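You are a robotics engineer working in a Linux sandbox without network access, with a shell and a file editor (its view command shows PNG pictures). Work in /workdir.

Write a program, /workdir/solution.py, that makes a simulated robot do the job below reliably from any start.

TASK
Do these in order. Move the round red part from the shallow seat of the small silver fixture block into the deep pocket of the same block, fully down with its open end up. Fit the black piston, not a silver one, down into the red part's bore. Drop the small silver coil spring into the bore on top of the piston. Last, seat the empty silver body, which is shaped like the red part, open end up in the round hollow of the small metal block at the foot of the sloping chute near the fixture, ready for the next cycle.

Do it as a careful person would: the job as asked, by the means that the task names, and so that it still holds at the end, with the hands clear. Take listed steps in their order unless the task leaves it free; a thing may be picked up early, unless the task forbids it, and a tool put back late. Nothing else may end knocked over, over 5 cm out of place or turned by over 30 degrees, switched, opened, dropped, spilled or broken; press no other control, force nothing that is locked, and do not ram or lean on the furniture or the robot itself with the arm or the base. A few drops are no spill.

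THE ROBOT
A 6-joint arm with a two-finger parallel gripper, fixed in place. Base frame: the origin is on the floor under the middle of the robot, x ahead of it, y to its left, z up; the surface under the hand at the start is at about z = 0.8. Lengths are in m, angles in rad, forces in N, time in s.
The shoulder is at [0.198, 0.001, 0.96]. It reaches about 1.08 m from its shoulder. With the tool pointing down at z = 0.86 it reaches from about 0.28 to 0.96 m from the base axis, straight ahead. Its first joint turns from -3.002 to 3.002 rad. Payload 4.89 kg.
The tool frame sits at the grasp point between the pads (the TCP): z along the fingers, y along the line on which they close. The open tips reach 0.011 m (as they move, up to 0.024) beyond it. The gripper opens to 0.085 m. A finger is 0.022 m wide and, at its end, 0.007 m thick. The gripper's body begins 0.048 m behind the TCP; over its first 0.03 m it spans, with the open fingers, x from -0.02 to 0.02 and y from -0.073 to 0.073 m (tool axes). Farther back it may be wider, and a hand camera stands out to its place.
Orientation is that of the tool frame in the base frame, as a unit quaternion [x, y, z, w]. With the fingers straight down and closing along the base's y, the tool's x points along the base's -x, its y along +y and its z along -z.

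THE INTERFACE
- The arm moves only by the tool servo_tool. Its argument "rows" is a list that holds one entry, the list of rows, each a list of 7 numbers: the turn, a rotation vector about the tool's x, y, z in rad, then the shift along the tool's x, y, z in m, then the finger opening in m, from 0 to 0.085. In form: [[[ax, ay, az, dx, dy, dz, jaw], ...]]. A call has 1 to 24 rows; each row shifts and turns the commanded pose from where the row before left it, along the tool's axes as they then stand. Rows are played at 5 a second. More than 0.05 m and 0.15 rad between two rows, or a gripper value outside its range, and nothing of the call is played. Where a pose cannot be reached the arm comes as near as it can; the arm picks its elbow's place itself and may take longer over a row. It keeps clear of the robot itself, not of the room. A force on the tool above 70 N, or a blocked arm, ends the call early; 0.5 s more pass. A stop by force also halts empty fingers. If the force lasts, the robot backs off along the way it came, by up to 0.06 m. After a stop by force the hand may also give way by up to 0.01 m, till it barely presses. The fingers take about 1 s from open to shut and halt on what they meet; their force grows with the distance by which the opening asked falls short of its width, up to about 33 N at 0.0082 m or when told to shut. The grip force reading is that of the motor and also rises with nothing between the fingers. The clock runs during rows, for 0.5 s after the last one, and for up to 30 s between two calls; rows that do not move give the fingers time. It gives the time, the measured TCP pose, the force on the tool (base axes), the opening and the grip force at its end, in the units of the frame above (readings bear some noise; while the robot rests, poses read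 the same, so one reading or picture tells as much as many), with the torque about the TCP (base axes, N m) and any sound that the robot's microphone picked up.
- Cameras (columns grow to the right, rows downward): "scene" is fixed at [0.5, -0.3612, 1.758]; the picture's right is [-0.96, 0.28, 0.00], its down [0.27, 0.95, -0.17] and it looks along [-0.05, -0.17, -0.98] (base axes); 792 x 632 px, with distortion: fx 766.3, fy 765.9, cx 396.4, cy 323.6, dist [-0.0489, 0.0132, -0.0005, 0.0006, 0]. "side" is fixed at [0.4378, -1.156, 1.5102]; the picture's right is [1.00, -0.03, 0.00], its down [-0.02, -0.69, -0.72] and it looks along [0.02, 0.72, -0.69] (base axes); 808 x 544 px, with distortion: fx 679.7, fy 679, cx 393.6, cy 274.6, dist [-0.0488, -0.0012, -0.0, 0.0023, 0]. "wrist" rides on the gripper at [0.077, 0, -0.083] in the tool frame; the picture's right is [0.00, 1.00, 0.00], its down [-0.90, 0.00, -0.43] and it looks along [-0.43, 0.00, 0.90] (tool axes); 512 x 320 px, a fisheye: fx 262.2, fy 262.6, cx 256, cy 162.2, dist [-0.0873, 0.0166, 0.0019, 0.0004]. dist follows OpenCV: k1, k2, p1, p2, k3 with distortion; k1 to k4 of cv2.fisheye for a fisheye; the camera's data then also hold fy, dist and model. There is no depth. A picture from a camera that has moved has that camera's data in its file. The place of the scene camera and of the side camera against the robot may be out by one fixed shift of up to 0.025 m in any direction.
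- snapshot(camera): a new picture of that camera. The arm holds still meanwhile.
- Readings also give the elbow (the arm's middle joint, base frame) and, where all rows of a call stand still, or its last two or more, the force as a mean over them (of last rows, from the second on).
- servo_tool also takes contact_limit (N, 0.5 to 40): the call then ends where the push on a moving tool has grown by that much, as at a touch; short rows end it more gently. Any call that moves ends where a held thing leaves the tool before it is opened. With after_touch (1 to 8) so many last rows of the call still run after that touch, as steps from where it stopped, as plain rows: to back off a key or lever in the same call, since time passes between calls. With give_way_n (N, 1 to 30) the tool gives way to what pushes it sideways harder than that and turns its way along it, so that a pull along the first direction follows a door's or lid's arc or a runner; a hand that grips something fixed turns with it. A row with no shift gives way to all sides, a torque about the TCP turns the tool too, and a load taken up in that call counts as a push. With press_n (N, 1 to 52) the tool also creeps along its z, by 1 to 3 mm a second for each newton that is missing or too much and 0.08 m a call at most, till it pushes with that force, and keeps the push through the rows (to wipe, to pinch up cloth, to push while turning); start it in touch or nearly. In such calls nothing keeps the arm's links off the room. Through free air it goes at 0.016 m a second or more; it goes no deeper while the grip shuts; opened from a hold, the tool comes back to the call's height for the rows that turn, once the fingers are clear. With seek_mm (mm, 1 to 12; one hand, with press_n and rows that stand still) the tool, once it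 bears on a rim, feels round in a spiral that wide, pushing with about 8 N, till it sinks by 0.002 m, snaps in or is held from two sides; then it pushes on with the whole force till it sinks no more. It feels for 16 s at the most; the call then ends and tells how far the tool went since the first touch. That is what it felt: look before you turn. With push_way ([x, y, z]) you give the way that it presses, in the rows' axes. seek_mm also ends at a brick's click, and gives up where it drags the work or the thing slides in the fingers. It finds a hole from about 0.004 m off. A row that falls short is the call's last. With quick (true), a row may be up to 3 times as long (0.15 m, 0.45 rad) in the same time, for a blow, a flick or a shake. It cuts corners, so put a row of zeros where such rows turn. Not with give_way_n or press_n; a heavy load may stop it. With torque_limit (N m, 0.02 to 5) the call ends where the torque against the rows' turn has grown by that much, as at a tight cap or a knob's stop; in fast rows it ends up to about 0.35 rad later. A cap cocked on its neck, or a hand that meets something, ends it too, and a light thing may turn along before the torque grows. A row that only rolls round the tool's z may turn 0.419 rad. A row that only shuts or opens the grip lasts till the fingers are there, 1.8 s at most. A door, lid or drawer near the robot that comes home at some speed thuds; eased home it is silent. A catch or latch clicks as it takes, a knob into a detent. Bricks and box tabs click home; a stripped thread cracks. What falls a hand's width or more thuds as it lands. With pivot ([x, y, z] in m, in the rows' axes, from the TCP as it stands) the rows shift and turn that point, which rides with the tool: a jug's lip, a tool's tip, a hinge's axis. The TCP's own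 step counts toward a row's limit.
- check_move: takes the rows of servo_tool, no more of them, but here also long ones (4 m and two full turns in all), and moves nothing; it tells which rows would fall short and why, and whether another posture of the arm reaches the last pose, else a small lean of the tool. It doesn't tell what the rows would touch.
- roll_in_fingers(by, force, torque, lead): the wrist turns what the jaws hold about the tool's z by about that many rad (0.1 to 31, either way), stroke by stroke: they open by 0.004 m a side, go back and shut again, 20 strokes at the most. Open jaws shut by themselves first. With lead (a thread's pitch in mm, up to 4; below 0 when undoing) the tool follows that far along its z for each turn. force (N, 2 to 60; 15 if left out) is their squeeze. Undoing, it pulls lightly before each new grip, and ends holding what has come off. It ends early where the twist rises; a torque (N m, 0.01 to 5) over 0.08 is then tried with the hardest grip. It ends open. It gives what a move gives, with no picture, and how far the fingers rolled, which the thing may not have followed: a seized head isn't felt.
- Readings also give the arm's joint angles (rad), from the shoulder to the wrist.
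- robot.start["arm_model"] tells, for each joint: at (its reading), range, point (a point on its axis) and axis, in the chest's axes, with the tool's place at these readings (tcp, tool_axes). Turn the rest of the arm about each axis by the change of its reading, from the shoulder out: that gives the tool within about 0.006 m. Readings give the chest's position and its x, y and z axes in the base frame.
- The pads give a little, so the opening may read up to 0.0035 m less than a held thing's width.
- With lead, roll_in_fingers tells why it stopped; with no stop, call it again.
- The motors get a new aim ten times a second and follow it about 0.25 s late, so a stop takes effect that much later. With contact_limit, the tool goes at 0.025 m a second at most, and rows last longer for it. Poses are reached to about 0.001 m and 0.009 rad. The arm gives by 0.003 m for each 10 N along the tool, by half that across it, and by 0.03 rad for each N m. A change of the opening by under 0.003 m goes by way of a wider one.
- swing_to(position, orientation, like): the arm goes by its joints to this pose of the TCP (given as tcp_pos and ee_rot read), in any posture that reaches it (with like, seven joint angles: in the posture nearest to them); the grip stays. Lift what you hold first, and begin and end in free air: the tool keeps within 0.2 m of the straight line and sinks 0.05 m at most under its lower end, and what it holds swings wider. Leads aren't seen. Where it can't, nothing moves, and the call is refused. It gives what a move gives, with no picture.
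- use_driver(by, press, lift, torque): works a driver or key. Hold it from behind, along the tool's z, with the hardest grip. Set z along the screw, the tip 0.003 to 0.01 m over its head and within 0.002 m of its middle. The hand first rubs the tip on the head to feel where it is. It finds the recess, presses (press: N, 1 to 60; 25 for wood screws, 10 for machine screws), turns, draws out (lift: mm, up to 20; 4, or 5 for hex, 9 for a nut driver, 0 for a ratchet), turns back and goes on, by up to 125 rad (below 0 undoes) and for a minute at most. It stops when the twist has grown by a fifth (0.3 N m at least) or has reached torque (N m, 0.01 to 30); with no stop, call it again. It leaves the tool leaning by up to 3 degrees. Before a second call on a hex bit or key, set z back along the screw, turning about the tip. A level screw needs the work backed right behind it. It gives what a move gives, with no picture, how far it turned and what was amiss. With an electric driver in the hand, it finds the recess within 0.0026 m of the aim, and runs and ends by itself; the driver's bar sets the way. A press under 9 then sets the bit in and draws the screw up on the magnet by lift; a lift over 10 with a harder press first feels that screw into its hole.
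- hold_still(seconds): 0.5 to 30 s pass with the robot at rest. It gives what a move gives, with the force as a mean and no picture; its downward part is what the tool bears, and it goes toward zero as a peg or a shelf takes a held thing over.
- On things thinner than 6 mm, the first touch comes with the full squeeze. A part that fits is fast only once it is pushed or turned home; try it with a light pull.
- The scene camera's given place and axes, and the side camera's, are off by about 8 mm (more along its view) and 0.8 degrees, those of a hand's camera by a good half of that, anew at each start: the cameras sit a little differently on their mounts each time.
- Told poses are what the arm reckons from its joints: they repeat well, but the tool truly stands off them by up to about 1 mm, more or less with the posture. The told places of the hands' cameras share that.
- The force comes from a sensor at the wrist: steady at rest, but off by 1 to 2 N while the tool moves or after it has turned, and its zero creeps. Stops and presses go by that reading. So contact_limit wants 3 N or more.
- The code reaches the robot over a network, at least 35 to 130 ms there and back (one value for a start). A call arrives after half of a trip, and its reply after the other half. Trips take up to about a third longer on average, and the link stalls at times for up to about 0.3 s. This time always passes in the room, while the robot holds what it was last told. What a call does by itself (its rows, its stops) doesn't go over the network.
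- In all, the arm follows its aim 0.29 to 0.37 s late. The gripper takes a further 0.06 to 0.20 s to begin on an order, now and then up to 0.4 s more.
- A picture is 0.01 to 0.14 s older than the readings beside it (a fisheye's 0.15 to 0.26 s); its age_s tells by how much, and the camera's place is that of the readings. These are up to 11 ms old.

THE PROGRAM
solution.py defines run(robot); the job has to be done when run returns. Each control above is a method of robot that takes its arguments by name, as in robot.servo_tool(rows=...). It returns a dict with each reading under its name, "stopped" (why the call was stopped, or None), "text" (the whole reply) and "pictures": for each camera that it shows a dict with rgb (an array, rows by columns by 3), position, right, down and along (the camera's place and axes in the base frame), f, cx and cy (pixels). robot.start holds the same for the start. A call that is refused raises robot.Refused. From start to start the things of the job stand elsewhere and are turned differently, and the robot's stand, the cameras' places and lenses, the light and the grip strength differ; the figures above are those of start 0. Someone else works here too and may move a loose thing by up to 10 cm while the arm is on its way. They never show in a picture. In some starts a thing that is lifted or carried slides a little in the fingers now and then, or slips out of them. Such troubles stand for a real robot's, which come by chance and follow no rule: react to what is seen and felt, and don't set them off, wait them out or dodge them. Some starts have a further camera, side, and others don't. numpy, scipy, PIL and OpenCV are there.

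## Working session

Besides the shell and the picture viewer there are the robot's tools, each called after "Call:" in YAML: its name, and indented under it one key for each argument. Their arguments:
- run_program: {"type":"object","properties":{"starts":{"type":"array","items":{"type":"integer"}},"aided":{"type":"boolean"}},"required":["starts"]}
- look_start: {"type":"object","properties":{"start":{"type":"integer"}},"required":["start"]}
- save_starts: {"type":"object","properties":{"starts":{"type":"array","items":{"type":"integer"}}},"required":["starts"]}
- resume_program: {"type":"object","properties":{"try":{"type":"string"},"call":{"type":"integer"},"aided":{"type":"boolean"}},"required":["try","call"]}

Start 0 reads:
t: 0.0
tcp_pos: [0.1995, -0.4802, 1.1595]
ee_rot: [0.0, 1.0, 0.0, 0.001]
wrist_force: [0.0, 0.0, 0.0]
wrist_torque: [0.0, 0.0, 0.0]
opening: 0.0851
finger_force: 0.1
joint angles: [-1.56, -0.024, 0.0, 1.552, 1.529, 1.569, -1.56]
elbow: [0.0671, 0.0098, 1.3849]
chest position: [0.0001, -0.0001, 0.9599]
chest axes: [[1.0, 0.0, 0.0], [0.0, 1.0, 0.0], [0.0, 0.0, 1.0]]
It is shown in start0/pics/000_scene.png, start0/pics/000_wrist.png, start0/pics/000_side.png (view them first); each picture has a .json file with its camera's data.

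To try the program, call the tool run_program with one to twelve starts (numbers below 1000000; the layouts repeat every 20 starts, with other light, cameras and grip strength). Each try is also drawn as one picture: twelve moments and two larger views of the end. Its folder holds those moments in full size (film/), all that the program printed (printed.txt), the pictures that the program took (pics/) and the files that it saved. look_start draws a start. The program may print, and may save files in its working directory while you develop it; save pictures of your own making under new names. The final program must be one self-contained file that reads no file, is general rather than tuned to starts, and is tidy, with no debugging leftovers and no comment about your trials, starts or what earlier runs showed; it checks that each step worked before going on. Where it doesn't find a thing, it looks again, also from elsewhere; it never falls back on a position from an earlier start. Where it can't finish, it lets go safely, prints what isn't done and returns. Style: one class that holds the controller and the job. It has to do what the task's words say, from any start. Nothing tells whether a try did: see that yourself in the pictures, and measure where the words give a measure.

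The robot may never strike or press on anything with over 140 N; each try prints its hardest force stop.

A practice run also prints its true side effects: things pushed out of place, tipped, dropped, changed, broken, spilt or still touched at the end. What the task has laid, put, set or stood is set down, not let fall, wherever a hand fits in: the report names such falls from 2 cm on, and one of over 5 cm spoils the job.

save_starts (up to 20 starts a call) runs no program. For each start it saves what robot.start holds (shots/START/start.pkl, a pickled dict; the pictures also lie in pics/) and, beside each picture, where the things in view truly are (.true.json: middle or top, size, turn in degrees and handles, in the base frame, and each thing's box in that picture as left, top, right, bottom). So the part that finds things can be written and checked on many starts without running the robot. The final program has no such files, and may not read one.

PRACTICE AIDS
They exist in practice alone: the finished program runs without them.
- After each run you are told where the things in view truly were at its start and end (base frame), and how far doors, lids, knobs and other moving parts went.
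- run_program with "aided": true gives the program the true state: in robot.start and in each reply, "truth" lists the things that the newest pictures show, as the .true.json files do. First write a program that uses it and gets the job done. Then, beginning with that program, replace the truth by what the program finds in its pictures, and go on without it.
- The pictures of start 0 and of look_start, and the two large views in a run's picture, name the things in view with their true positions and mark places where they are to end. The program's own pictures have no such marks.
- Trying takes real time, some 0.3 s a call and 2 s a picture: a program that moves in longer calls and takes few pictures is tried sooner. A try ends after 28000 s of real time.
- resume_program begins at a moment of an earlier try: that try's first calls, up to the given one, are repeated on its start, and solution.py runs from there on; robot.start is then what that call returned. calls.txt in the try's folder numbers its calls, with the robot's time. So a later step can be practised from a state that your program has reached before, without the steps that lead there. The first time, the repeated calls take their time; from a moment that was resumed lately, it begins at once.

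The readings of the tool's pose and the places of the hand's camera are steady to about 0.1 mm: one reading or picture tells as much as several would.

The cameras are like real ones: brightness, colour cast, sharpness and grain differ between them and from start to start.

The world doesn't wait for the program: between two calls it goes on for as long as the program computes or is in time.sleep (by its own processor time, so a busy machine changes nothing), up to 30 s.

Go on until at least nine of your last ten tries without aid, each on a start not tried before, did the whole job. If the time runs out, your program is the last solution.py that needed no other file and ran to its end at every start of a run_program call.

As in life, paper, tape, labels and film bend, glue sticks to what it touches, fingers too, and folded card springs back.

```bash
cd /workdir; ls -laR . | head -50; cat start0/pics/*.json; nproc; python3 -c "import cv2, scipy, numpy; print(cv2.__version__, scipy.__version__, numpy.__version__)"; pip list 2>/dev/null
```

```text
.:
total 16
drwxr-xr-x  4 agent agent 4096 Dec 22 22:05 .
drwxr-xr-x 22 root  root  4096 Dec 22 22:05 ..
drwxr-xr-x  2 agent agent 4096 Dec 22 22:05 pics
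drwxr-xr-x  3 agent agent 4096 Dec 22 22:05 start0

./pics:
total 8
drwxr-xr-x 2 agent agent 4096 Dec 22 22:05 .
drwxr-xr-x 4 agent agent 4096 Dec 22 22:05 ..

./start0:
total 12
drwxr-xr-x 3 agent agent 4096 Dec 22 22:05 .
drwxr-xr-x 4 agent agent 4096 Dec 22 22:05 ..
drwxr-xr-x 2 agent agent 4096 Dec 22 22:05 pics

./start0/pics:
total 1552
drwxr-xr-x 2 agent agent   4096 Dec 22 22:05 .
drwxr-xr-x 3 agent agent   4096 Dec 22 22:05 ..
-rw-r--r-- 1 agent agent    274 Jan  1  1970 000_scene.json
-rw-r--r-- 1 agent agent 720143 Jan  1  1970 000_scene.png
-rw-r--r-- 1 agent agent    274 Jan  1  1970 000_side.json
-rw-r--r-- 1 agent agent 590171 Jan  1  1970 000_side.png
-rw-r--r-- 1 agent agent    270 Jan  1  1970 000_wrist.json
-rw-r--r-- 1 agent agent 252459 Jan  1  1970 000_wrist.png
{"position": [0.5, -0.3612, 1.758], "right": [-0.9603, 0.2788, 0.0], "down": [0.2745, 0.9456, -0.1746], "along": [-0.0487, -0.1677, -0.9846], "f": 766.3, "cx": 396.4, "cy": 323.6, "fy": 765.9, "dist": [-0.0489, 0.0132, -0.0005, 0.0006, 0], "model": "radial", "age_s": 0.111}{"position": [0.4378, -1.156, 1.5102], "right": [0.9996, -0.0293, 0.0], "down": [-0.0202, -0.6895, -0.724], "along": [0.0212, 0.7237, -0.6898], "f": 679.7, "cx": 393.6, "cy": 274.6, "fy": 679.0, "dist": [-0.0488, -0.0012, -0.0, 0.0023, 0], "model": "radial", "age_s": 0.077}{"position": [0.1224, -0.4801, 1.2423], "right": [-0.0005, 1.0, 0.0007], "down": [0.902, 0.0001, 0.4318], "along": [0.4318, 0.0009, -0.902], "f": 262.2, "cx": 256.0, "cy": 162.2, "fy": 262.6, "dist": [-0.0873, 0.0166, 0.0019, 0.0004], "model": "fisheye", "age_s": 0.231}2
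4.12.0 1.16.1 2.3.5
```

View /workdir/start0/pics/000_scene.png

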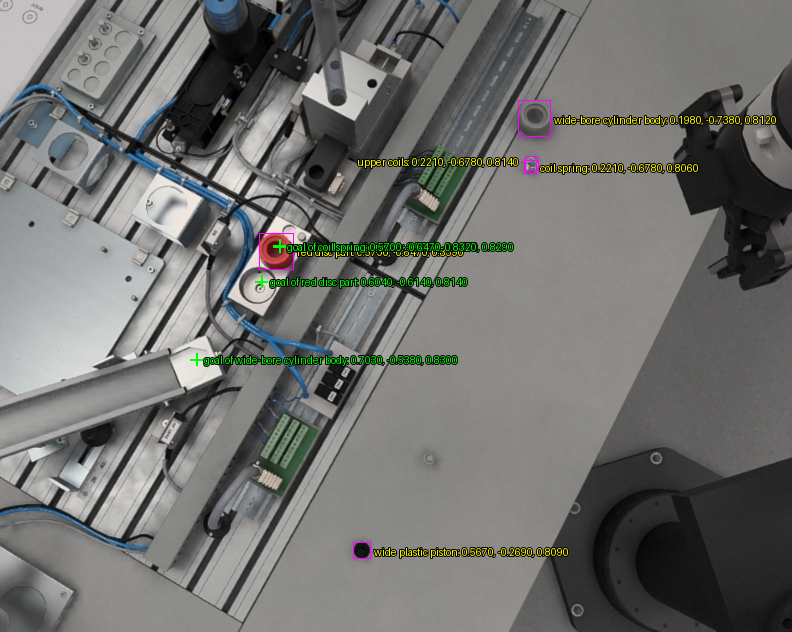

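View /workdir/start0/pics/000_wrist.png

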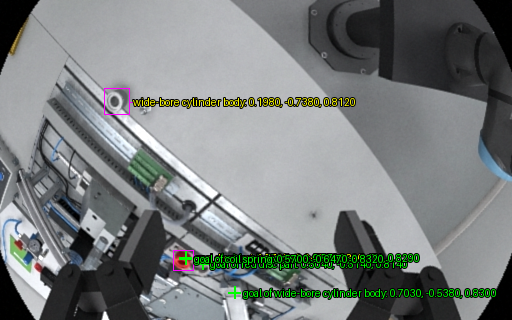

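View /workdir/start0/pics/000_side.png

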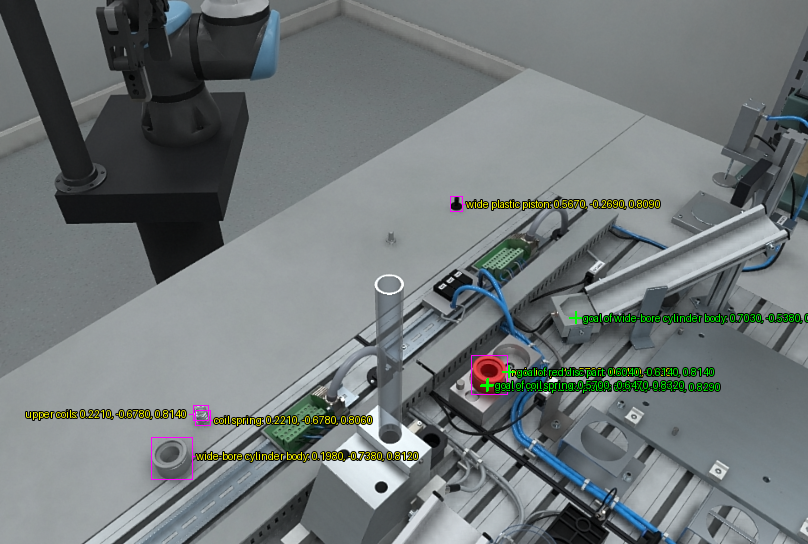

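Call:
save_starts:
  starts: [0,1,2,3,4,5,6,7,8,9,10,11,12,13,14,15,16,17,18,19]

```text
shots/0: start.pkl, pics/000_scene.true.json, pics/000_wrist.true.json, pics/000_side.true.json
shots/1: start.pkl, pics/000_scene.true.json, pics/000_wrist.true.json, pics/000_side.true.json
shots/2: start.pkl, pics/000_scene.true.json, pics/000_wrist.true.json, pics/000_side.true.json
shots/3: start.pkl, pics/000_scene.true.json, pics/000_wrist.true.json, pics/000_side.true.json
shots/4: start.pkl, pics/000_scene.true.json, pics/000_wrist.true.json, pics/000_side.true.json
shots/5: start.pkl, pics/000_scene.true.json, pics/000_wrist.true.json, pics/000_side.true.json
shots/6: start.pkl, pics/000_scene.true.json, pics/000_wrist.true.json, pics/000_side.true.json
shots/7: start.pkl, pics/000_scene.true.json, pics/000_wrist.true.json, pics/000_side.true.json
shots/8: start.pkl, pics/000_scene.true.json, pics/000_wrist.true.json, pics/000_side.true.json
shots/9: start.pkl, pics/000_scene.true.json, pics/000_wrist.true.json, pics/000_side.true.json
shots/10: start.pkl, pics/000_scene.true.json, pics/000_wrist.true.json, pics/000_side.true.json
shots/11: start.pkl, pics/000_scene.true.json, pics/000_wrist.true.json, pics/000_side.true.json
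shots/12: start.pkl, pics/000_scene.true.json, pics/000_wrist.true.json, pics/000_side.true.json
shots/13: start.pkl, pics/000_scene.true.json, pics/000_wrist.true.json, pics/000_side.true.json
shots/14: start.pkl, pics/000_scene.true.json, pics/000_wrist.true.json, pics/000_side.true.json
shots/15: start.pkl, pics/000_scene.true.json, pics/000_wrist.true.json, pics/000_side.true.json
shots/16: start.pkl, pics/000_scene.true.json, pics/000_wrist.true.json, pics/000_side.true.json
shots/17: start.pkl, pics/000_scene.true.json, pics/000_wrist.true.json, pics/000_side.true.json
shots/18: start.pkl, pics/000_scene.true.json, pics/000_wrist.true.json, pics/000_side.true.json
shots/19: start.pkl, pics/000_scene.true.json, pics/000_wrist.true.json, pics/000_side.true.json
```

```bash
cd /workdir; ls -la shots/0 shots/0/pics; for f in shots/0/pics/*.true.json; do echo $f; cat $f; echo; done; python3 -c "
import pickle
d=pickle.load(open('shots/0/start.pkl','rb'))
for k,v in d.items():
    if k=='pictures':
        for c,p in v.items():
            print(c,{a:(b if a!='rgb' else b.shape) for a,b in p.items()})
    else: print(k,v)
"
```

```text
shots/0:
total 3252
drwxr-xr-x  3 agent agent    4096 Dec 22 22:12 .
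drwxr-xr-x 22 agent agent    4096 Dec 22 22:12 ..
drwxr-xr-x  2 agent agent    4096 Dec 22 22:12 pics
-rw-r--r--  1 agent agent 3315190 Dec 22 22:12 start.pkl

shots/0/pics:
total 1540
drwxr-xr-x 2 agent agent   4096 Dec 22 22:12 .
drwxr-xr-x 3 agent agent   4096 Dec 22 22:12 ..
-rw-r--r-- 1 agent agent    274 Jan  1  1970 000_scene.json
-rw-r--r-- 1 agent agent 706609 Jan  1  1970 000_scene.png
-rw-r--r-- 1 agent agent   1208 Jan  1  1970 000_scene.true.json
-rw-r--r-- 1 agent agent    274 Jan  1  1970 000_side.json
-rw-r--r-- 1 agent agent 583043 Jan  1  1970 000_side.png
-rw-r--r-- 1 agent agent   1208 Jan  1  1970 000_side.true.json
-rw-r--r-- 1 agent agent    270 Jan  1  1970 000_wrist.json
-rw-r--r-- 1 agent agent 247651 Jan  1  1970 000_wrist.png
-rw-r--r-- 1 agent agent   1120 Jan  1  1970 000_wrist.true.json
shots/0/pics/000_scene.true.json
{"time_s": 0.0, "things": [{"name": "red disc part", "centre": [0.57, -0.647, 0.839], "size": [0.04, 0.04, 0.025], "yaw": -135.0, "tilt": 0, "foot_top_z": [0.827, 0.852], "box": [259, 233, 293, 269]}, {"name": "deep fixture pocket", "top": [0.604, -0.614, 0.814], "size": [0.041, 0.041], "yaw": -135.0}, {"name": "wide plastic piston", "centre": [0.567, -0.269, 0.809], "size": [0.02, 0.02, 0.019], "yaw": 54.0, "tilt": 0, "foot_top_z": [0.8, 0.819], "box": [353, 542, 370, 558]}, {"name": "bore of the red disc part", "top": [0.57, -0.647, 0.829], "size": [0.021, 0.021], "yaw": -135.0}, {"name": "coil spring", "centre": [0.221, -0.678, 0.806], "size": [0.016, 0.016, 0.012], "yaw": -124.0, "tilt": 0, "foot_top_z": [0.8, 0.811], "box": [524, 160, 536, 173]}, {"name": "wide-bore cylinder body", "centre": [0.198, -0.738, 0.812], "size": [0.04, 0.04, 0.025], "yaw": -34.0, "tilt": 0, "foot_top_z": [0.8, 0.825], "box": [518, 100, 550, 136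]}, {"name": "pick-up nest", "top": [0.703, -0.538, 0.83], "size": [0.046, 0.044], "yaw": 9.0}, {"name": "upper coils", "centre": [0.221, -0.678, 0.814], "moves": "slides", "axis": [0.0, 0.0, -1.0], "now": 0.0, "shut_open": [0.0, 0.008], "box": [525, 156, 538, 170]}]}
shots/0/pics/000_side.true.json
{"time_s": 0.0, "things": [{"name": "red disc part", "centre": [0.57, -0.647, 0.839], "size": [0.04, 0.04, 0.025], "yaw": -135.0, "tilt": 0, "foot_top_z": [0.827, 0.852], "box": [471, 355, 507, 394]}, {"name": "deep fixture pocket", "top": [0.604, -0.614, 0.814], "size": [0.041, 0.041], "yaw": -135.0}, {"name": "wide plastic piston", "centre": [0.567, -0.269, 0.809], "size": [0.02, 0.02, 0.019], "yaw": 54.0, "tilt": 0, "foot_top_z": [0.8, 0.819], "box": [450, 196, 462, 211]}, {"name": "bore of the red disc part", "top": [0.57, -0.647, 0.829], "size": [0.021, 0.021], "yaw": -135.0}, {"name": "coil spring", "centre": [0.221, -0.678, 0.806], "size": [0.016, 0.016, 0.012], "yaw": -124.0, "tilt": 0, "foot_top_z": [0.8, 0.811], "box": [195, 410, 210, 425]}, {"name": "wide-bore cylinder body", "centre": [0.198, -0.738, 0.812], "size": [0.04, 0.04, 0.025], "yaw": -34.0, "tilt": 0, "foot_top_z": [0.8, 0.825], "box": [151, 437, 192, 479]}, {"name": "pick-up nest", "top": [0.703, -0.538, 0.83], "size": [0.046, 0.044], "yaw": 9.0}, {"name": "upper coils", "centre": [0.221, -0.678, 0.814], "moves": "slides", "axis": [0.0, 0.0, -1.0], "now": 0.0, "shut_open": [0.0, 0.008], "box": [193, 405, 208, 420]}]}
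shots/0/pics/000_wrist.true.json
{"time_s": 0.0, "things": [{"name": "red disc part", "centre": [0.57, -0.647, 0.839], "size": [0.04, 0.04, 0.025], "yaw": -135.0, "tilt": 0, "foot_top_z": [0.827, 0.852], "box": [173, 250, 193, 270]}, {"name": "deep fixture pocket", "top": [0.604, -0.614, 0.814], "size": [0.041, 0.041], "yaw": -135.0}, {"name": "wide plastic piston", "centre": [0.567, -0.269, 0.809], "size": [0.02, 0.02, 0.019], "yaw": 54.0, "tilt": 0, "foot_top_z": [0.8, 0.819]}, {"name": "bore of the red disc part", "top": [0.57, -0.647, 0.829], "size": [0.021, 0.021], "yaw": -135.0}, {"name": "coil spring", "centre": [0.221, -0.678, 0.806], "size": [0.016, 0.016, 0.012], "yaw": -124.0, "tilt": 0, "foot_top_z": [0.8, 0.811]}, {"name": "wide-bore cylinder body", "centre": [0.198, -0.738, 0.812], "size": [0.04, 0.04, 0.025], "yaw": -34.0, "tilt": 0, "foot_top_z": [0.8, 0.825], "box": [104, 88, 129, 114]}, {"name": "pick-up nest", "top": [0.703, -0.538, 0.83], "size": [0.046, 0.044], "yaw": 9.0}, {"name": "upper coils", "centre": [0.221, -0.678, 0.814], "moves": "slides", "axis": [0.0, 0.0, -1.0], "now": 0.0, "shut_open": [0.0, 0.008]}]}
stopped None
text t: 0.0
tcp_pos: [0.1995, -0.4802, 1.1595]
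ee_rot: [0.0, 1.0, 0.0, 0.001]
wrist_force: [0.0, 0.0, 0.0]
wrist_torque: [0.0, 0.0, 0.0]
opening: 0.0851
finger_force: 0.1
joint angles: [-1.56, -0.024, 0.0, 1.552, 1.529, 1.569, -1.56]
elbow: [0.0671, 0.0098, 1.3849]
chest position: [0.0001, -0.0001, 0.9599]
chest axes: [[1.0, 0.0, 0.0], [0.0, 1.0, 0.0], [0.0, 0.0, 1.0]]
t 0.0
tcp_pos [0.1995, -0.4802, 1.1595]
ee_rot [0.0, 1.0, 0.0, 0.001]
wrist_force [0.0, 0.0, 0.0]
wrist_torque [0.0, 0.0, 0.0]
opening 0.0851
finger_force 0.1
joint angles [-1.56, -0.024, 0.0, 1.552, 1.529, 1.569, -1.56]
elbow [0.0671, 0.0098, 1.3849]
chest position [0.0001, -0.0001, 0.9599]
chest axes [[1.0, 0.0, 0.0], [0.0, 1.0, 0.0], [0.0, 0.0, 1.0]]
scene {'position': array([ 0.5   , -0.3612,  1.758 ]), 'right': array([-0.9603,  0.2788,  0.    ]), 'down': array([ 0.2745,  0.9456, -0.1746]), 'along': array([-0.0487, -0.1677, -0.9846]), 'f': 766.3, 'cx': 396.4, 'cy': 323.6, 'fy': 765.9, 'dist': array([-0.0489,  0.0132, -0.0005,  0.0006,  0.    ]), 'model': 'radial', 'age_s': 0.111, 'rgb': (632, 792, 3)}
wrist {'position': array([ 0.1224, -0.4801,  1.2423]), 'right': array([-5.e-04,  1.e+00,  7.e-04]), 'down': array([9.020e-01, 1.000e-04, 4.318e-01]), 'along': array([ 4.318e-01,  9.000e-04, -9.020e-01]), 'f': 262.2, 'cx': 256.0, 'cy': 162.2, 'fy': 262.6, 'dist': array([-0.0873,  0.0166,  0.0019,  0.0004]), 'model': 'fisheye', 'age_s': 0.231, 'rgb': (320, 512, 3)}
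side {'position': array([ 0.4378, -1.156 ,  1.5102]), 'right': array([ 0.9996, -0.0293,  0.    ]), 'down': array([-0.0202, -0.6895, -0.724 ]), 'along': array([ 0.0212,  0.7237, -0.6898]), 'f': 679.7, 'cx': 393.6, 'cy': 274.6, 'fy': 679.0, 'dist': array([-0.0488, -0.0012, -0.    ,  0.0023,  0.    ]), 'model': 'radial', 'age_s': 0.077, 'rgb': (544, 808, 3)}
arm_model {'at': [-1.56032, -0.02409, 0.0, 1.5523, 1.52908, 1.56923, -1.55963], 'range': [[-2.96706, 2.96706], [-1.65806, 1.95477], [0.0, 0.0], [0.03491, 2.86234], [-1.15192, 4.76475], [-2.96706, 2.96706], [-3.05433, 3.05433]], 'point': [[0.06, 0.0, 0.0], [0.198, 0.0014, 0.0], [0.198, 0.0014, 0.0], [0.0669, 0.0103, 0.4249], [0.071, -0.3813, 0.4415], [0.198, -0.38, 0.4415], [0.1992, -0.4801, 0.3416]], 'axis': [[0.0, 0.0, 1.0], [0.9999, 0.0104, 0.0], [0.0, 0.0, 0.0], [0.9999, 0.0104, 0.0], [-0.9999, -0.0104, 0.0], [-0.0104, 0.9999, -0.0008], [0.0017, -0.0008, -1.0]], 'slides': [False, False, False, False, False, False, False], 'tcp': [0.1994, -0.4802, 0.1996], 'tool_axes': [[-1.0, 0.0007, -0.0017], [0.0007, 1.0, -0.0008], [0.0017, -0.0008, -1.0]]}
```

View /workdir/shots/0/pics/000_scene.png

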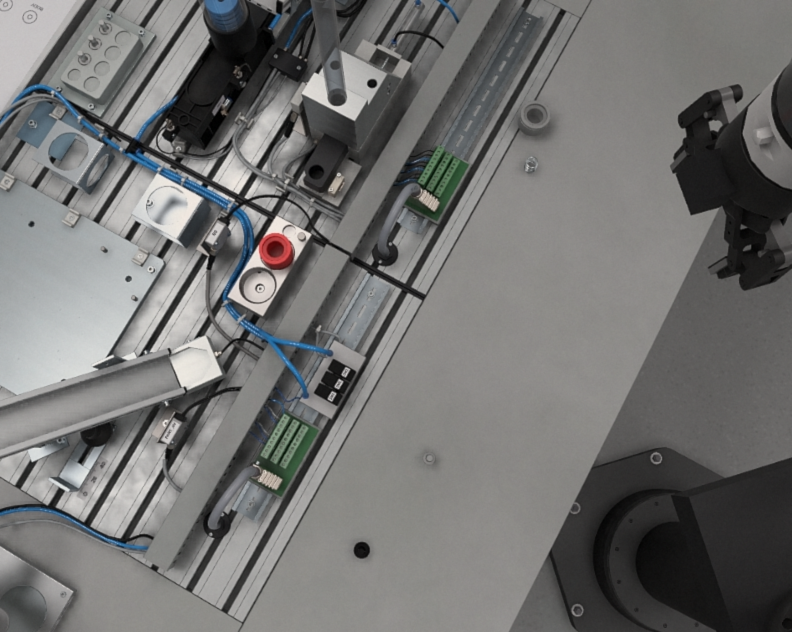

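```bash
cd /workdir; mkdir -p dev; cat > dev/ov.py <<'E'
import pickle, json, numpy as np, cv2
ims={'scene':[], 'wrist':[], 'side':[]}
for s in range(20):
    d=pickle.load(open(f'shots/{s}/start.pkl','rb'))
    t=json.load(open(f'shots/{s}/pics/000_scene.true.json'))['things']
    print(s, d['tcp_pos'], d['ee_rot'], d['chest position'], d['joint angles'], list(d['pictures']), d['pictures']['scene']['position'], d['pictures']['scene']['rgb'].shape, d['pictures']['scene']['f'], d['pictures']['wrist']['rgb'].shape, d['pictures']['wrist']['f'])
    for x in t:
        print('    ',x['name'], x.get('centre',x.get('top')), x.get('size'), x.get('yaw'), x.get('tilt'), x.get('foot_top_z'), x.get('box'))
    for c in ims:
        if c in d['pictures']:
            im=cv2.resize(d['pictures'][c]['rgb'][...,::-1],(660,520) if c!='wrist' else (512,320),interpolation=cv2.INTER_AREA).copy()
            cv2.putText(im,str(s),(10,30),0,1,(0,255,255),2)
            ims[c].append(im)
for c in ims:
    for k in range(0,20,6):
        L=ims[c][k:k+6]
        while len(L)<6: L.append(L[0]*0)
        cv2.imwrite(f'dev/ov_{c}_{k}.png',np.vstack([np.hstack(L[:3]),np.hstack(L[3:])]))
E
python3 dev/ov.py
```

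```text
0 [0.1995, -0.4802, 1.1595] [0.0, 1.0, 0.0, 0.001] [0.0001, -0.0001, 0.9599] [-1.56, -0.024, 0.0, 1.552, 1.529, 1.569, -1.56] ['scene', 'wrist', 'side'] [ 0.5    -0.3612  1.758 ] (632, 792, 3) 766.3 (320, 512, 3) 262.2
     red disc part [0.57, -0.647, 0.839] [0.04, 0.04, 0.025] -135.0 0 [0.827, 0.852] [259, 233, 293, 269]
     deep fixture pocket [0.604, -0.614, 0.814] [0.041, 0.041] -135.0 None None None
     wide plastic piston [0.567, -0.269, 0.809] [0.02, 0.02, 0.019] 54.0 0 [0.8, 0.819] [353, 542, 370, 558]
     bore of the red disc part [0.57, -0.647, 0.829] [0.021, 0.021] -135.0 None None None
     coil spring [0.221, -0.678, 0.806] [0.016, 0.016, 0.012] -124.0 0 [0.8, 0.811] [524, 160, 536, 173]
     wide-bore cylinder body [0.198, -0.738, 0.812] [0.04, 0.04, 0.025] -34.0 0 [0.8, 0.825] [518, 100, 550, 136]
     pick-up nest [0.703, -0.538, 0.83] [0.046, 0.044] 9.0 None None None
     upper coils [0.221, -0.678, 0.814] None None None None [525, 156, 538, 170]
1 [0.2672, -0.5725, 1.0848] [-0.001, 1.0, -0.001, 0.0] [0.0, 0.0, 0.9599] [-1.445, 0.248, 0.0, 1.438, 1.688, 1.571, -1.447] ['scene', 'wrist', 'side'] [ 0.8632 -1.0306  1.4024] (632, 792, 3) 808.3 (320, 512, 3) 262.2
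     red disc part [0.57, -0.718, 0.839] [0.04, 0.04, 0.025] -135.0 0 [0.827, 0.852] [315, 490, 366, 549]
     deep fixture pocket [0.604, -0.685, 0.814] [0.041, 0.041] -135.0 None None None
     wide plastic piston [0.38, -0.5, 0.809] [0.02, 0.02, 0.019] 25.0 0 [0.8, 0.819] [327, 319, 345, 339]
     bore of the red disc part [0.57, -0.718, 0.829] [0.021, 0.021] -135.0 None None None
     coil spring [0.341, -0.619, 0.806] [0.016, 0.016, 0.012] -32.0 0 [0.8, 0.811] [226, 366, 243, 382]
     wide-bore cylinder body [0.213, -0.503, 0.812] [0.04, 0.04, 0.025] -35.0 0 [0.8, 0.825] [210, 257, 246, 293]
     pick-up nest [0.703, -0.609, 0.83] [0.046, 0.044] 9.0 None None None
     upper coils [0.341, -0.619, 0.814] None None None None [225, 358, 241, 375]
     spring feeder slide [0.457, -0.844, 0.826] None None None None [131, 529, 224, 589]
     narrow aluminium piston [0.47, -0.329, 0.809] [0.016, 0.016, 0.019] -135.0 0 [0.8, 0.819] [478, 275, 492, 294]
2 [0.0509, -0.4944, 1.1216] [0.0, 1.0, -0.001, -0.001] [-0.0, -0.0001, 0.96] [-1.862, -0.037, 0.0, 1.662, 1.627, 1.571, -1.864] ['scene', 'wrist', 'side'] [ 0.4134 -0.1016  1.6116] (632, 792, 3) 639.4 (320, 512, 3) 262.2
     red disc part [0.534, -0.683, 0.839] [0.04, 0.04, 0.025] -135.0 0 [0.827, 0.852] [259, 272, 289, 303]
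     deep fixture pocket [0.568, -0.649, 0.814] [0.041, 0.041] -135.0 None None None
     wide plastic piston [0.521, -0.367, 0.809] [0.02, 0.02, 0.019] 71.0 0 [0.8, 0.819] [287, 497, 304, 512]
     bore of the red disc part [0.534, -0.683, 0.829] [0.021, 0.021] -135.0 None None None
     coil spring [0.351, -0.3, 0.806] [0.016, 0.016, 0.012] 158.0 0 [0.8, 0.811] [431, 532, 444, 547]
     wide-bore cylinder body [0.113, -0.618, 0.812] [0.04, 0.04, 0.025] -60.0 0 [0.8, 0.825] [546, 287, 576, 318]
     pick-up nest [0.667, -0.574, 0.83] [0.046, 0.044] 9.0 None None None
3 [0.037, -0.5928, 1.0866] [-0.001, 1.0, 0.0, 0.0] [0.0, -0.0, 0.96] [-1.838, 0.211, 0.0, 1.48, 1.689, 1.573, -1.84] ['scene', 'wrist', 'side'] [ 0.7148 -0.1433  1.4434] (632, 792, 3) 808.3 (320, 512, 3) 262.2
     red disc part [0.499, -0.718, 0.839] [0.04, 0.04, 0.025] -135.0 0 [0.827, 0.852] [221, 368, 264, 412]
     deep fixture pocket [0.533, -0.685, 0.814] [0.041, 0.041] -135.0 None None None
     wide plastic piston [0.082, -0.662, 0.809] [0.02, 0.02, 0.019] -28.0 0 [0.8, 0.819] [563, 288, 579, 307]
     bore of the red disc part [0.499, -0.718, 0.829] [0.021, 0.021] -135.0 None None None
     coil spring [0.269, -0.467, 0.806] [0.016, 0.016, 0.012] 135.0 0 [0.8, 0.811] [565, 459, 582, 476]
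     wide-bore cylinder body [0.086, -0.762, 0.812] [0.04, 0.04, 0.025] -148.0 0 [0.8, 0.825] [499, 241, 532, 273]
     pick-up nest [0.632, -0.609, 0.83] [0.046, 0.044] 9.0 None None None
     upper coils [0.269, -0.467, 0.814] None None None None [566, 451, 584, 470]
     narrow aluminium piston [0.327, -0.481, 0.809] [0.016, 0.016, 0.019] -135.0 0 [0.8, 0.819] [511, 472, 528, 494]
4 [0.484, -0.1653, 1.1128] [0.0, 1.0, -0.001, 0.001] [0.0001, -0.0002, 0.9599] [-0.67, -0.134, 0.0, 1.772, 1.641, 1.571, -0.67] ['scene', 'wrist', 'side'] [-0.3804 -0.4734  1.2062] (632, 792, 3) 699.0 (320, 512, 3) 262.2
     red disc part [0.534, -0.753, 0.839] [0.04, 0.04, 0.025] -135.0 0 [0.827, 0.852] [545, 312, 575, 336]
     deep fixture pocket [0.568, -0.72, 0.814] [0.041, 0.041] -135.0 None None None
     wide plastic piston [0.081, -0.665, 0.809] [0.02, 0.02, 0.019] 58.0 0 [0.8, 0.819] [581, 533, 606, 562]
     bore of the red disc part [0.534, -0.753, 0.829] [0.021, 0.021] -135.0 None None None
     coil spring [0.241, -0.543, 0.806] [0.016, 0.016, 0.012] 48.0 0 [0.8, 0.811] [427, 448, 443, 463]
     wide-bore cylinder body [0.165, -0.735, 0.812] [0.04, 0.04, 0.025] -21.0 0 [0.8, 0.825] [615, 463, 661, 508]
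     pick-up nest [0.667, -0.644, 0.83] [0.046, 0.044] 9.0 None None None
5 [0.3707, -0.2506, 1.0748] [0.0, 1.0, -0.001, 0.0] [-0.0002, 0.0, 0.9599] [-1.021, -0.269, 0.0, 1.976, 1.709, 1.571, -1.021] ['scene', 'wrist', 'side'] [ 0.9497 -0.8072  1.3981] (632, 792, 3) 760.1 (320, 512, 3) 262.2
     red disc part [0.499, -0.718, 0.839] [0.04, 0.04, 0.025] -135.0 0 [0.827, 0.852] [223, 447, 269, 497]
     deep fixture pocket [0.533, -0.685, 0.814] [0.041, 0.041] -135.0 None None None
     wide plastic piston [0.411, -0.33, 0.809] [0.02, 0.02, 0.019] 32.0 0 [0.8, 0.819] [517, 308, 534, 327]
     bore of the red disc part [0.499, -0.718, 0.829] [0.021, 0.021] -135.0 None None None
     coil spring [0.463, -0.46, 0.806] [0.016, 0.016, 0.012] -74.0 0 [0.8, 0.811] [452, 373, 466, 388]
     wide-bore cylinder body [0.255, -0.63, 0.812] [0.04, 0.04, 0.025] 108.0 0 [0.8, 0.825] [232, 302, 267, 338]
     pick-up nest [0.632, -0.609, 0.83] [0.046, 0.044] 9.0 None None None
     narrow aluminium piston [0.492, -0.317, 0.809] [0.016, 0.016, 0.019] -135.0 0 [0.8, 0.819] [569, 343, 583, 362]
     upper coils [0.463, -0.46, 0.814] None None None None [452, 366, 466, 382]
6 [-0.1194, -0.767, 1.0425] [0.0, 1.0, -0.001, 0.0] [0.0001, 0.0001, 0.9601] [-1.972, 0.731, 0.0, 0.819, 1.552, 1.571, -1.972] ['scene', 'wrist', 'side'] [ 1.0037 -0.3282  1.2341] (632, 792, 3) 730.3 (320, 512, 3) 262.2
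     red disc part [0.499, -0.718, 0.839] [0.04, 0.04, 0.025] -135.0 0 [0.827, 0.852] [226, 409, 268, 451]
     deep fixture pocket [0.533, -0.685, 0.814] [0.041, 0.041] -135.0 None None None
     wide plastic piston [0.368, -0.472, 0.809] [0.02, 0.02, 0.019] -134.0 0 [0.8, 0.819] [510, 433, 529, 456]
     bore of the red disc part [0.499, -0.718, 0.829] [0.021, 0.021] -135.0 None None None
     coil spring [0.277, -0.661, 0.806] [0.016, 0.016, 0.012] -130.0 0 [0.8, 0.811] [383, 370, 396, 382]
     wide-bore cylinder body [0.087, -0.777, 0.812] [0.04, 0.04, 0.025] -10.0 0 [0.8, 0.825] [357, 289, 384, 314]
     pick-up nest [0.632, -0.609, 0.83] [0.046, 0.044] 9.0 None None None
7 [0.2073, -0.4687, 1.1015] [0.0, 1.0, -0.001, 0.0] [0.0003, 0.0001, 0.9601] [-1.543, -0.042, 0.0, 1.717, 1.677, 1.571, -1.543] ['scene', 'wrist', 'side'] [ 0.7933 -0.028   1.495 ] (632, 792, 3) 679.9 (320, 512, 3) 262.2
     red disc part [0.534, -0.683, 0.839] [0.04, 0.04, 0.025] -135.0 0 [0.827, 0.852] [272, 283, 303, 316]
     deep fixture pocket [0.568, -0.649, 0.814] [0.041, 0.041] -135.0 None None None
     wide plastic piston [0.455, -0.204, 0.809] [0.02, 0.02, 0.019] 150.0 0 [0.8, 0.819] [560, 544, 580, 565]
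     bore of the red disc part [0.534, -0.683, 0.829] [0.021, 0.021] -135.0 None None None
     coil spring [0.278, -0.575, 0.806] [0.016, 0.016, 0.012] 101.0 0 [0.8, 0.811] [475, 287, 487, 298]
     wide-bore cylinder body [0.11, -0.687, 0.812] [0.04, 0.04, 0.025] 120.0 0 [0.8, 0.825] [505, 199, 531, 226]
     pick-up nest [0.667, -0.574, 0.83] [0.046, 0.044] 9.0 None None None
     upper coils [0.278, -0.575, 0.814] None None None None [476, 281, 488, 293]
     narrow aluminium piston [0.442, -0.3, 0.809] [0.016, 0.016, 0.019] -135.0 0 [0.8, 0.819] [512, 472, 526, 491]
8 [-0.0956, -0.7705, 1.0422] [0.0, 1.0, -0.001, 0.0] [0.0001, 0.0001, 0.96] [-1.943, 0.726, 0.0, 0.829, 1.555, 1.569, -1.941] ['scene', 'wrist', 'side'] [ 0.1773 -0.7575  1.7966] (632, 792, 3) 766.1 (320, 512, 3) 262.2
     red disc part [0.499, -0.718, 0.839] [0.04, 0.04, 0.025] -135.0 0 [0.827, 0.852] [514, 303, 548, 339]
     deep fixture pocket [0.533, -0.685, 0.814] [0.041, 0.041] -135.0 None None None
     wide plastic piston [0.202, -0.638, 0.809] [0.02, 0.02, 0.019] -145.0 0 [0.8, 0.819] [332, 460, 348, 477]
     bore of the red disc part [0.499, -0.718, 0.829] [0.021, 0.021] -135.0 None None None
     coil spring [0.05, -0.59, 0.806] [0.016, 0.016, 0.012] 178.0 0 [0.8, 0.811] [225, 535, 240, 548]
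     wide-bore cylinder body [0.215, -0.721, 0.812] [0.04, 0.04, 0.025] -76.0 0 [0.8, 0.825] [381, 484, 414, 518]
     pick-up nest [0.632, -0.609, 0.83] [0.046, 0.044] 9.0 None None None
     upper coils [0.05, -0.59, 0.814] None None None None [223, 535, 237, 548]
9 [0.1945, -0.3941, 1.0674] [0.0, 1.0, -0.001, 0.0] [-0.0001, -0.0, 0.9599] [-1.569, -0.22, 0.0, 1.958, 1.74, 1.571, -1.569] ['scene', 'wrist', 'side'] [ 0.7212 -1.055   1.3412] (632, 792, 3) 808.3 (320, 512, 3) 262.2
     red disc part [0.57, -0.647, 0.839] [0.04, 0.04, 0.025] -135.0 0 [0.827, 0.852] [373, 503, 425, 564]
     deep fixture pocket [0.604, -0.614, 0.814] [0.041, 0.041] -135.0 None None None
     wide plastic piston [0.322, -0.538, 0.809] [0.02, 0.02, 0.019] 12.0 0 [0.8, 0.819] [195, 394, 216, 417]
     bore of the red disc part [0.57, -0.647, 0.829] [0.021, 0.021] -135.0 None None None
     coil spring [0.581, -0.303, 0.806] [0.016, 0.016, 0.012] -98.0 0 [0.8, 0.811] [509, 328, 524, 342]
     wide-bore cylinder body [0.248, -0.407, 0.812] [0.04, 0.04, 0.025] -40.0 0 [0.8, 0.825] [190, 300, 228, 337]
     pick-up nest [0.703, -0.538, 0.83] [0.046, 0.044] 9.0 None None None
     narrow aluminium piston [0.54, -0.328, 0.809] [0.016, 0.016, 0.019] -135.0 0 [0.8, 0.819] [468, 327, 483, 347]
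10 [0.2119, -0.4392, 1.0802] [0.0, 1.0, -0.001, 0.0] [0.0001, 0.0, 0.9599] [-1.531, -0.101, 0.0, 1.827, 1.73, 1.571, -1.531] ['scene', 'wrist', 'side'] [ 0.5161 -1.1272  1.5577] (632, 792, 3) 785.4 (320, 512, 3) 262.2
     red disc part [0.534, -0.683, 0.839] [0.04, 0.04, 0.025] -135.0 0 [0.827, 0.852] [463, 464, 503, 510]
     deep fixture pocket [0.568, -0.649, 0.814] [0.041, 0.041] -135.0 None None None
     wide plastic piston [0.313, -0.384, 0.809] [0.02, 0.02, 0.019] 126.0 0 [0.8, 0.819] [338, 274, 354, 291]
     bore of the red disc part [0.534, -0.683, 0.829] [0.021, 0.021] -135.0 None None None
     coil spring [0.137, -0.798, 0.806] [0.016, 0.016, 0.012] 20.0 0 [0.8, 0.811] [81, 522, 99, 539]
     wide-bore cylinder body [0.233, -0.486, 0.812] [0.04, 0.04, 0.025] 112.0 0 [0.8, 0.825] [249, 307, 282, 342]
     pick-up nest [0.667, -0.574, 0.83] [0.046, 0.044] 9.0 None None None
     narrow aluminium piston [0.338, -0.471, 0.809] [0.016, 0.016, 0.019] -135.0 0 [0.8, 0.819] [343, 323, 355, 340]
11 [0.4334, -0.3327, 1.0918] [0.0, 1.0, 0.0, 0.0] [-0.0, -0.0001, 0.9598] [-1.0, -0.016, 0.0, 1.717, 1.702, 1.571, -1.0] ['scene', 'wrist', 'side'] [ 0.634  -1.0463  1.6125] (632, 792, 3) 781.9 (320, 512, 3) 262.2
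     red disc part [0.57, -0.718, 0.839] [0.04, 0.04, 0.025] -135.0 0 [0.827, 0.852] [450, 473, 489, 518]
     deep fixture pocket [0.604, -0.685, 0.814] [0.041, 0.041] -135.0 None None None
     wide plastic piston [0.44, -0.542, 0.809] [0.02, 0.02, 0.019] 166.0 0 [0.8, 0.819] [411, 336, 427, 354]
     bore of the red disc part [0.57, -0.718, 0.829] [0.021, 0.021] -135.0 None None None
     coil spring [0.242, -0.573, 0.806] [0.016, 0.016, 0.012] 110.0 0 [0.8, 0.811] [260, 306, 274, 319]
     wide-bore cylinder body [0.142, -0.754, 0.812] [0.04, 0.04, 0.025] 8.0 0 [0.8, 0.825] [97, 374, 137, 414]
     pick-up nest [0.703, -0.609, 0.83] [0.046, 0.044] 9.0 None None None
     narrow aluminium piston [0.443, -0.436, 0.809] [0.016, 0.016, 0.019] -135.0 0 [0.8, 0.819] [447, 276, 459, 292]
     upper coils [0.242, -0.573, 0.814] None None None None [259, 300, 272, 314]
12 [0.1285, -0.6068, 1.0891] [0.0, 1.0, 0.0, 0.0] [-0.0, 0.0001, 0.9599] [-1.679, 0.253, 0.0, 1.422, 1.674, 1.571, -1.679] ['scene', 'wrist', 'side'] [ 0.4412 -1.1711  1.4449] (632, 792, 3) 759.2 (320, 512, 3) 262.2
     red disc part [0.534, -0.683, 0.839] [0.04, 0.04, 0.025] -135.0 0 [0.827, 0.852] [515, 471, 560, 518]
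     deep fixture pocket [0.568, -0.649, 0.814] [0.041, 0.041] -135.0 None None None
     wide plastic piston [0.597, -0.269, 0.809] [0.02, 0.02, 0.019] 67.0 0 [0.8, 0.819] [551, 274, 565, 290]
     bore of the red disc part [0.534, -0.683, 0.829] [0.021, 0.021] -135.0 None None None
     coil spring [0.456, -0.453, 0.806] [0.016, 0.016, 0.012] 104.0 0 [0.8, 0.811] [452, 360, 465, 371]
     wide-bore cylinder body [0.218, -0.607, 0.812] [0.04, 0.04, 0.025] -64.0 0 [0.8, 0.825] [222, 421, 262, 463]
     pick-up nest [0.667, -0.574, 0.83] [0.046, 0.044] 9.0 None None None
     spring feeder slide [0.421, -0.809, 0.826] None None None None [442, 549, 481, 611]
13 [0.5235, -0.2748, 1.0648] [0.0, 1.0, 0.0, 0.0] [0.0001, 0.0, 0.9599] [-0.785, 0.089, 0.0, 1.679, 1.766, 1.571, -0.785] ['scene', 'wrist', 'side'] [ 0.6981 -1.1854  1.42  ] (632, 792, 3) 751.6 (320, 512, 3) 262.2
     red disc part [0.605, -0.683, 0.839] [0.04, 0.04, 0.025] -135.0 0 [0.827, 0.852] [473, 461, 515, 508]
     deep fixture pocket [0.639, -0.649, 0.814] [0.041, 0.041] -135.0 None None None
     wide plastic piston [0.551, -0.422, 0.809] [0.02, 0.02, 0.019] 109.0 0 [0.8, 0.819] [497, 340, 512, 357]
     bore of the red disc part [0.605, -0.683, 0.829] [0.021, 0.021] -135.0 None None None
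     coil spring [0.3, -0.431, 0.806] [0.016, 0.016, 0.012] -121.0 0 [0.8, 0.811] [322, 309, 333, 321]
     wide-bore cylinder body [0.193, -0.745, 0.812] [0.04, 0.04, 0.025] -76.0 0 [0.8, 0.825] [102, 421, 144, 461]
     pick-up nest [0.738, -0.574, 0.83] [0.046, 0.044] 9.0 None None None
     narrow aluminium piston [0.491, -0.388, 0.809] [0.016, 0.016, 0.019] -135.0 0 [0.8, 0.819] [463, 316, 475, 332]
     upper coils [0.3, -0.431, 0.814] None None None None [322, 303, 333, 314]
14 [0.5907, -0.201, 1.1236] [0.0, 1.0, 0.0, 0.0] [0.0001, 0.0, 0.9601] [-0.6, 0.141, 0.0, 1.468, 1.609, 1.571, -0.6] ['scene', 'wrist', 'side'] [-0.2836 -0.9121  1.2198] (632, 792, 3) 690.1 (320, 512, 3) 262.2
     red disc part [0.57, -0.718, 0.839] [0.04, 0.04, 0.025] -135.0 0 [0.827, 0.852] [538, 328, 569, 355]
     deep fixture pocket [0.604, -0.685, 0.814] [0.041, 0.041] -135.0 None None None
     wide plastic piston [0.186, -0.631, 0.809] [0.02, 0.02, 0.019] 32.0 0 [0.8, 0.819] [351, 486, 371, 511]
     bore of the red disc part [0.57, -0.718, 0.829] [0.021, 0.021] -135.0 None None None
     coil spring [0.244, -0.715, 0.806] [0.016, 0.016, 0.012] 131.0 0 [0.8, 0.811] [455, 483, 471, 500]
     wide-bore cylinder body [0.13, -0.732, 0.812] [0.04, 0.04, 0.025] -13.0 0 [0.8, 0.825] [408, 535, 457, 590]
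     pick-up nest [0.703, -0.609, 0.83] [0.046, 0.044] 9.0 None None None
15 [0.3282, -0.3898, 1.0982] [-0.001, 1.0, 0.0, 0.0] [0.0001, 0.0, 0.9599] [-1.255, -0.084, 0.0, 1.766, 1.681, 1.571, -1.257] ['scene', 'wrist', 'side'] [ 0.8117 -0.1524  1.473 ] (632, 792, 3) 808.3 (320, 512, 3) 262.2
     red disc part [0.499, -0.647, 0.839] [0.04, 0.04, 0.025] -135.0 0 [0.827, 0.852] [249, 346, 289, 388]
     deep fixture pocket [0.533, -0.614, 0.814] [0.041, 0.041] -135.0 None None None
     wide plastic piston [0.37, -0.46, 0.809] [0.02, 0.02, 0.019] -87.0 0 [0.8, 0.819] [469, 405, 488, 427]
     bore of the red disc part [0.499, -0.647, 0.829] [0.021, 0.021] -135.0 None None None
     coil spring [0.468, -0.368, 0.806] [0.016, 0.016, 0.012] 75.0 0 [0.8, 0.811] [477, 517, 494, 536]
     wide-bore cylinder body [0.107, -0.531, 0.812] [0.04, 0.04, 0.025] -23.0 0 [0.8, 0.825] [554, 251, 589, 285]
     pick-up nest [0.632, -0.538, 0.83] [0.046, 0.044] 9.0 None None None
     upper coils [0.468, -0.368, 0.814] None None None None [478, 512, 495, 532]
     narrow aluminium piston [0.465, -0.323, 0.809] [0.016, 0.016, 0.019] -135.0 0 [0.8, 0.819] [516, 542, 533, 564]
16 [0.5793, -0.198, 1.1046] [0.0, 1.0, 0.0, -0.001] [0.0, 0.0001, 0.9599] [-0.607, 0.117, 0.0, 1.545, 1.66, 1.571, -0.607] ['scene', 'wrist', 'side'] [ 1.0812 -0.592   1.4222] (632, 792, 3) 808.3 (320, 512, 3) 262.2
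     red disc part [0.534, -0.612, 0.839] [0.04, 0.04, 0.025] -135.0 0 [0.827, 0.852] [193, 425, 240, 475]
     deep fixture pocket [0.568, -0.579, 0.814] [0.041, 0.041] -135.0 None None None
     wide plastic piston [0.414, -0.399, 0.809] [0.02, 0.02, 0.019] -166.0 0 [0.8, 0.819] [387, 340, 406, 360]
     bore of the red disc part [0.534, -0.612, 0.829] [0.021, 0.021] -135.0 None None None
     coil spring [0.191, -0.447, 0.806] [0.016, 0.016, 0.012] -2.0 0 [0.8, 0.811] [306, 247, 318, 259]
     wide-bore cylinder body [0.159, -0.383, 0.812] [0.04, 0.04, 0.025] 13.0 0 [0.8, 0.825] [337, 212, 367, 243]
     pick-up nest [0.667, -0.503, 0.83] [0.046, 0.044] 9.0 None None None
     narrow aluminium piston [0.41, -0.328, 0.809] [0.016, 0.016, 0.019] -135.0 0 [0.8, 0.819] [448, 326, 462, 344]
     height probe [0.941, -0.276, 0.897] None None None None None
     clamp knob [0.806, -0.46, 0.818] None None None None None
17 [0.3673, -0.3685, 1.1102] [0.0, 1.0, -0.001, 0.001] [0.0001, -0.0001, 0.9599] [-1.159, -0.072, 0.0, 1.723, 1.653, 1.569, -1.159] ['scene', 'wrist', 'side'] [ 0.1098 -0.8562  1.5461] (632, 792, 3) 752.2 (320, 512, 3) 262.2
     red disc part [0.534, -0.683, 0.839] [0.04, 0.04, 0.025] -135.0 0 [0.827, 0.852] [504, 392, 544, 437]
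     deep fixture pocket [0.568, -0.649, 0.814] [0.041, 0.041] -135.0 None None None
     wide plastic piston [0.383, -0.346, 0.809] [0.02, 0.02, 0.019] -164.0 0 [0.8, 0.819] [208, 341, 225, 360]
     bore of the red disc part [0.534, -0.683, 0.829] [0.021, 0.021] -135.0 None None None
     coil spring [0.29, -0.559, 0.806] [0.016, 0.016, 0.012] 97.0 0 [0.8, 0.811] [273, 508, 289, 525]
     wide-bore cylinder body [0.303, -0.636, 0.812] [0.04, 0.04, 0.025] -130.0 0 [0.8, 0.825] [322, 527, 364, 576]
     pick-up nest [0.667, -0.574, 0.83] [0.046, 0.044] 9.0 None None None
     narrow aluminium piston [0.39, -0.419, 0.809] [0.016, 0.016, 0.019] -135.0 0 [0.8, 0.819] [255, 371, 269, 388]
     upper coils [0.29, -0.559, 0.814] None None None None [271, 503, 287, 519]
18 [0.1541, -0.4628, 1.1705] [0.0, 1.0, -0.001, 0.0] [0.0001, 0.0001, 0.96] [-1.658, -0.091, 0.0, 1.587, 1.497, 1.571, -1.658] ['scene', 'wrist', 'side'] [ 0.5967 -0.1326  1.5368] (632, 792, 3) 674.5 (320, 512, 3) 262.2
     red disc part [0.534, -0.753, 0.839] [0.04, 0.04, 0.025] -135.0 0 [0.827, 0.852] [250, 295, 281, 328]
     deep fixture pocket [0.568, -0.72, 0.814] [0.041, 0.041] -135.0 None None None
     wide plastic piston [0.474, -0.426, 0.809] [0.02, 0.02, 0.019] 154.0 0 [0.8, 0.819] [390, 505, 406, 523]
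     bore of the red disc part [0.534, -0.753, 0.829] [0.021, 0.021] -135.0 None None None
     coil spring [0.327, -0.448, 0.806] [0.016, 0.016, 0.012] -160.0 0 [0.8, 0.811] [495, 448, 509, 463]
     wide-bore cylinder body [0.141, -0.672, 0.812] [0.04, 0.04, 0.025] 74.0 0 [0.8, 0.825] [527, 271, 557, 302]
     pick-up nest [0.667, -0.644, 0.83] [0.046, 0.044] 9.0 None None None
     upper coils [0.327, -0.448, 0.814] None None None None [496, 443, 510, 458]
19 [0.5549, -0.0799, 1.1621] [0.0, 1.0, 0.0, 0.0] [-0.0001, 0.0001, 0.9599] [-0.431, -0.019, 0.0, 1.541, 1.522, 1.571, -0.431] ['scene', 'wrist', 'side'] [ 1.0494 -0.3422  1.59  ] (632, 792, 3) 690.7 (320, 512, 3) 262.2
     red disc part [0.57, -0.647, 0.839] [0.04, 0.04, 0.025] -135.0 0 [0.827, 0.852] [146, 391, 183, 429]
     deep fixture pocket [0.604, -0.614, 0.814] [0.041, 0.041] -135.0 None None None
     wide plastic piston [0.257, -0.346, 0.809] [0.02, 0.02, 0.019] 89.0 0 [0.8, 0.819] [400, 250, 412, 264]
     bore of the red disc part [0.57, -0.647, 0.829] [0.021, 0.021] -135.0 None None None
     coil spring [0.371, -0.539, 0.806] [0.016, 0.016, 0.012] -111.0 0 [0.8, 0.811] [270, 304, 281, 317]
     wide-bore cylinder body [0.17, -0.594, 0.812] [0.04, 0.04, 0.025] 162.0 0 [0.8, 0.825] [245, 203, 271, 230]
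     pick-up nest [0.703, -0.538, 0.83] [0.046, 0.044] 9.0 None None None
     narrow aluminium piston [0.441, -0.228, 0.809] [0.016, 0.016, 0.019] -135.0 0 [0.8, 0.819] [482, 343, 493, 357]
```

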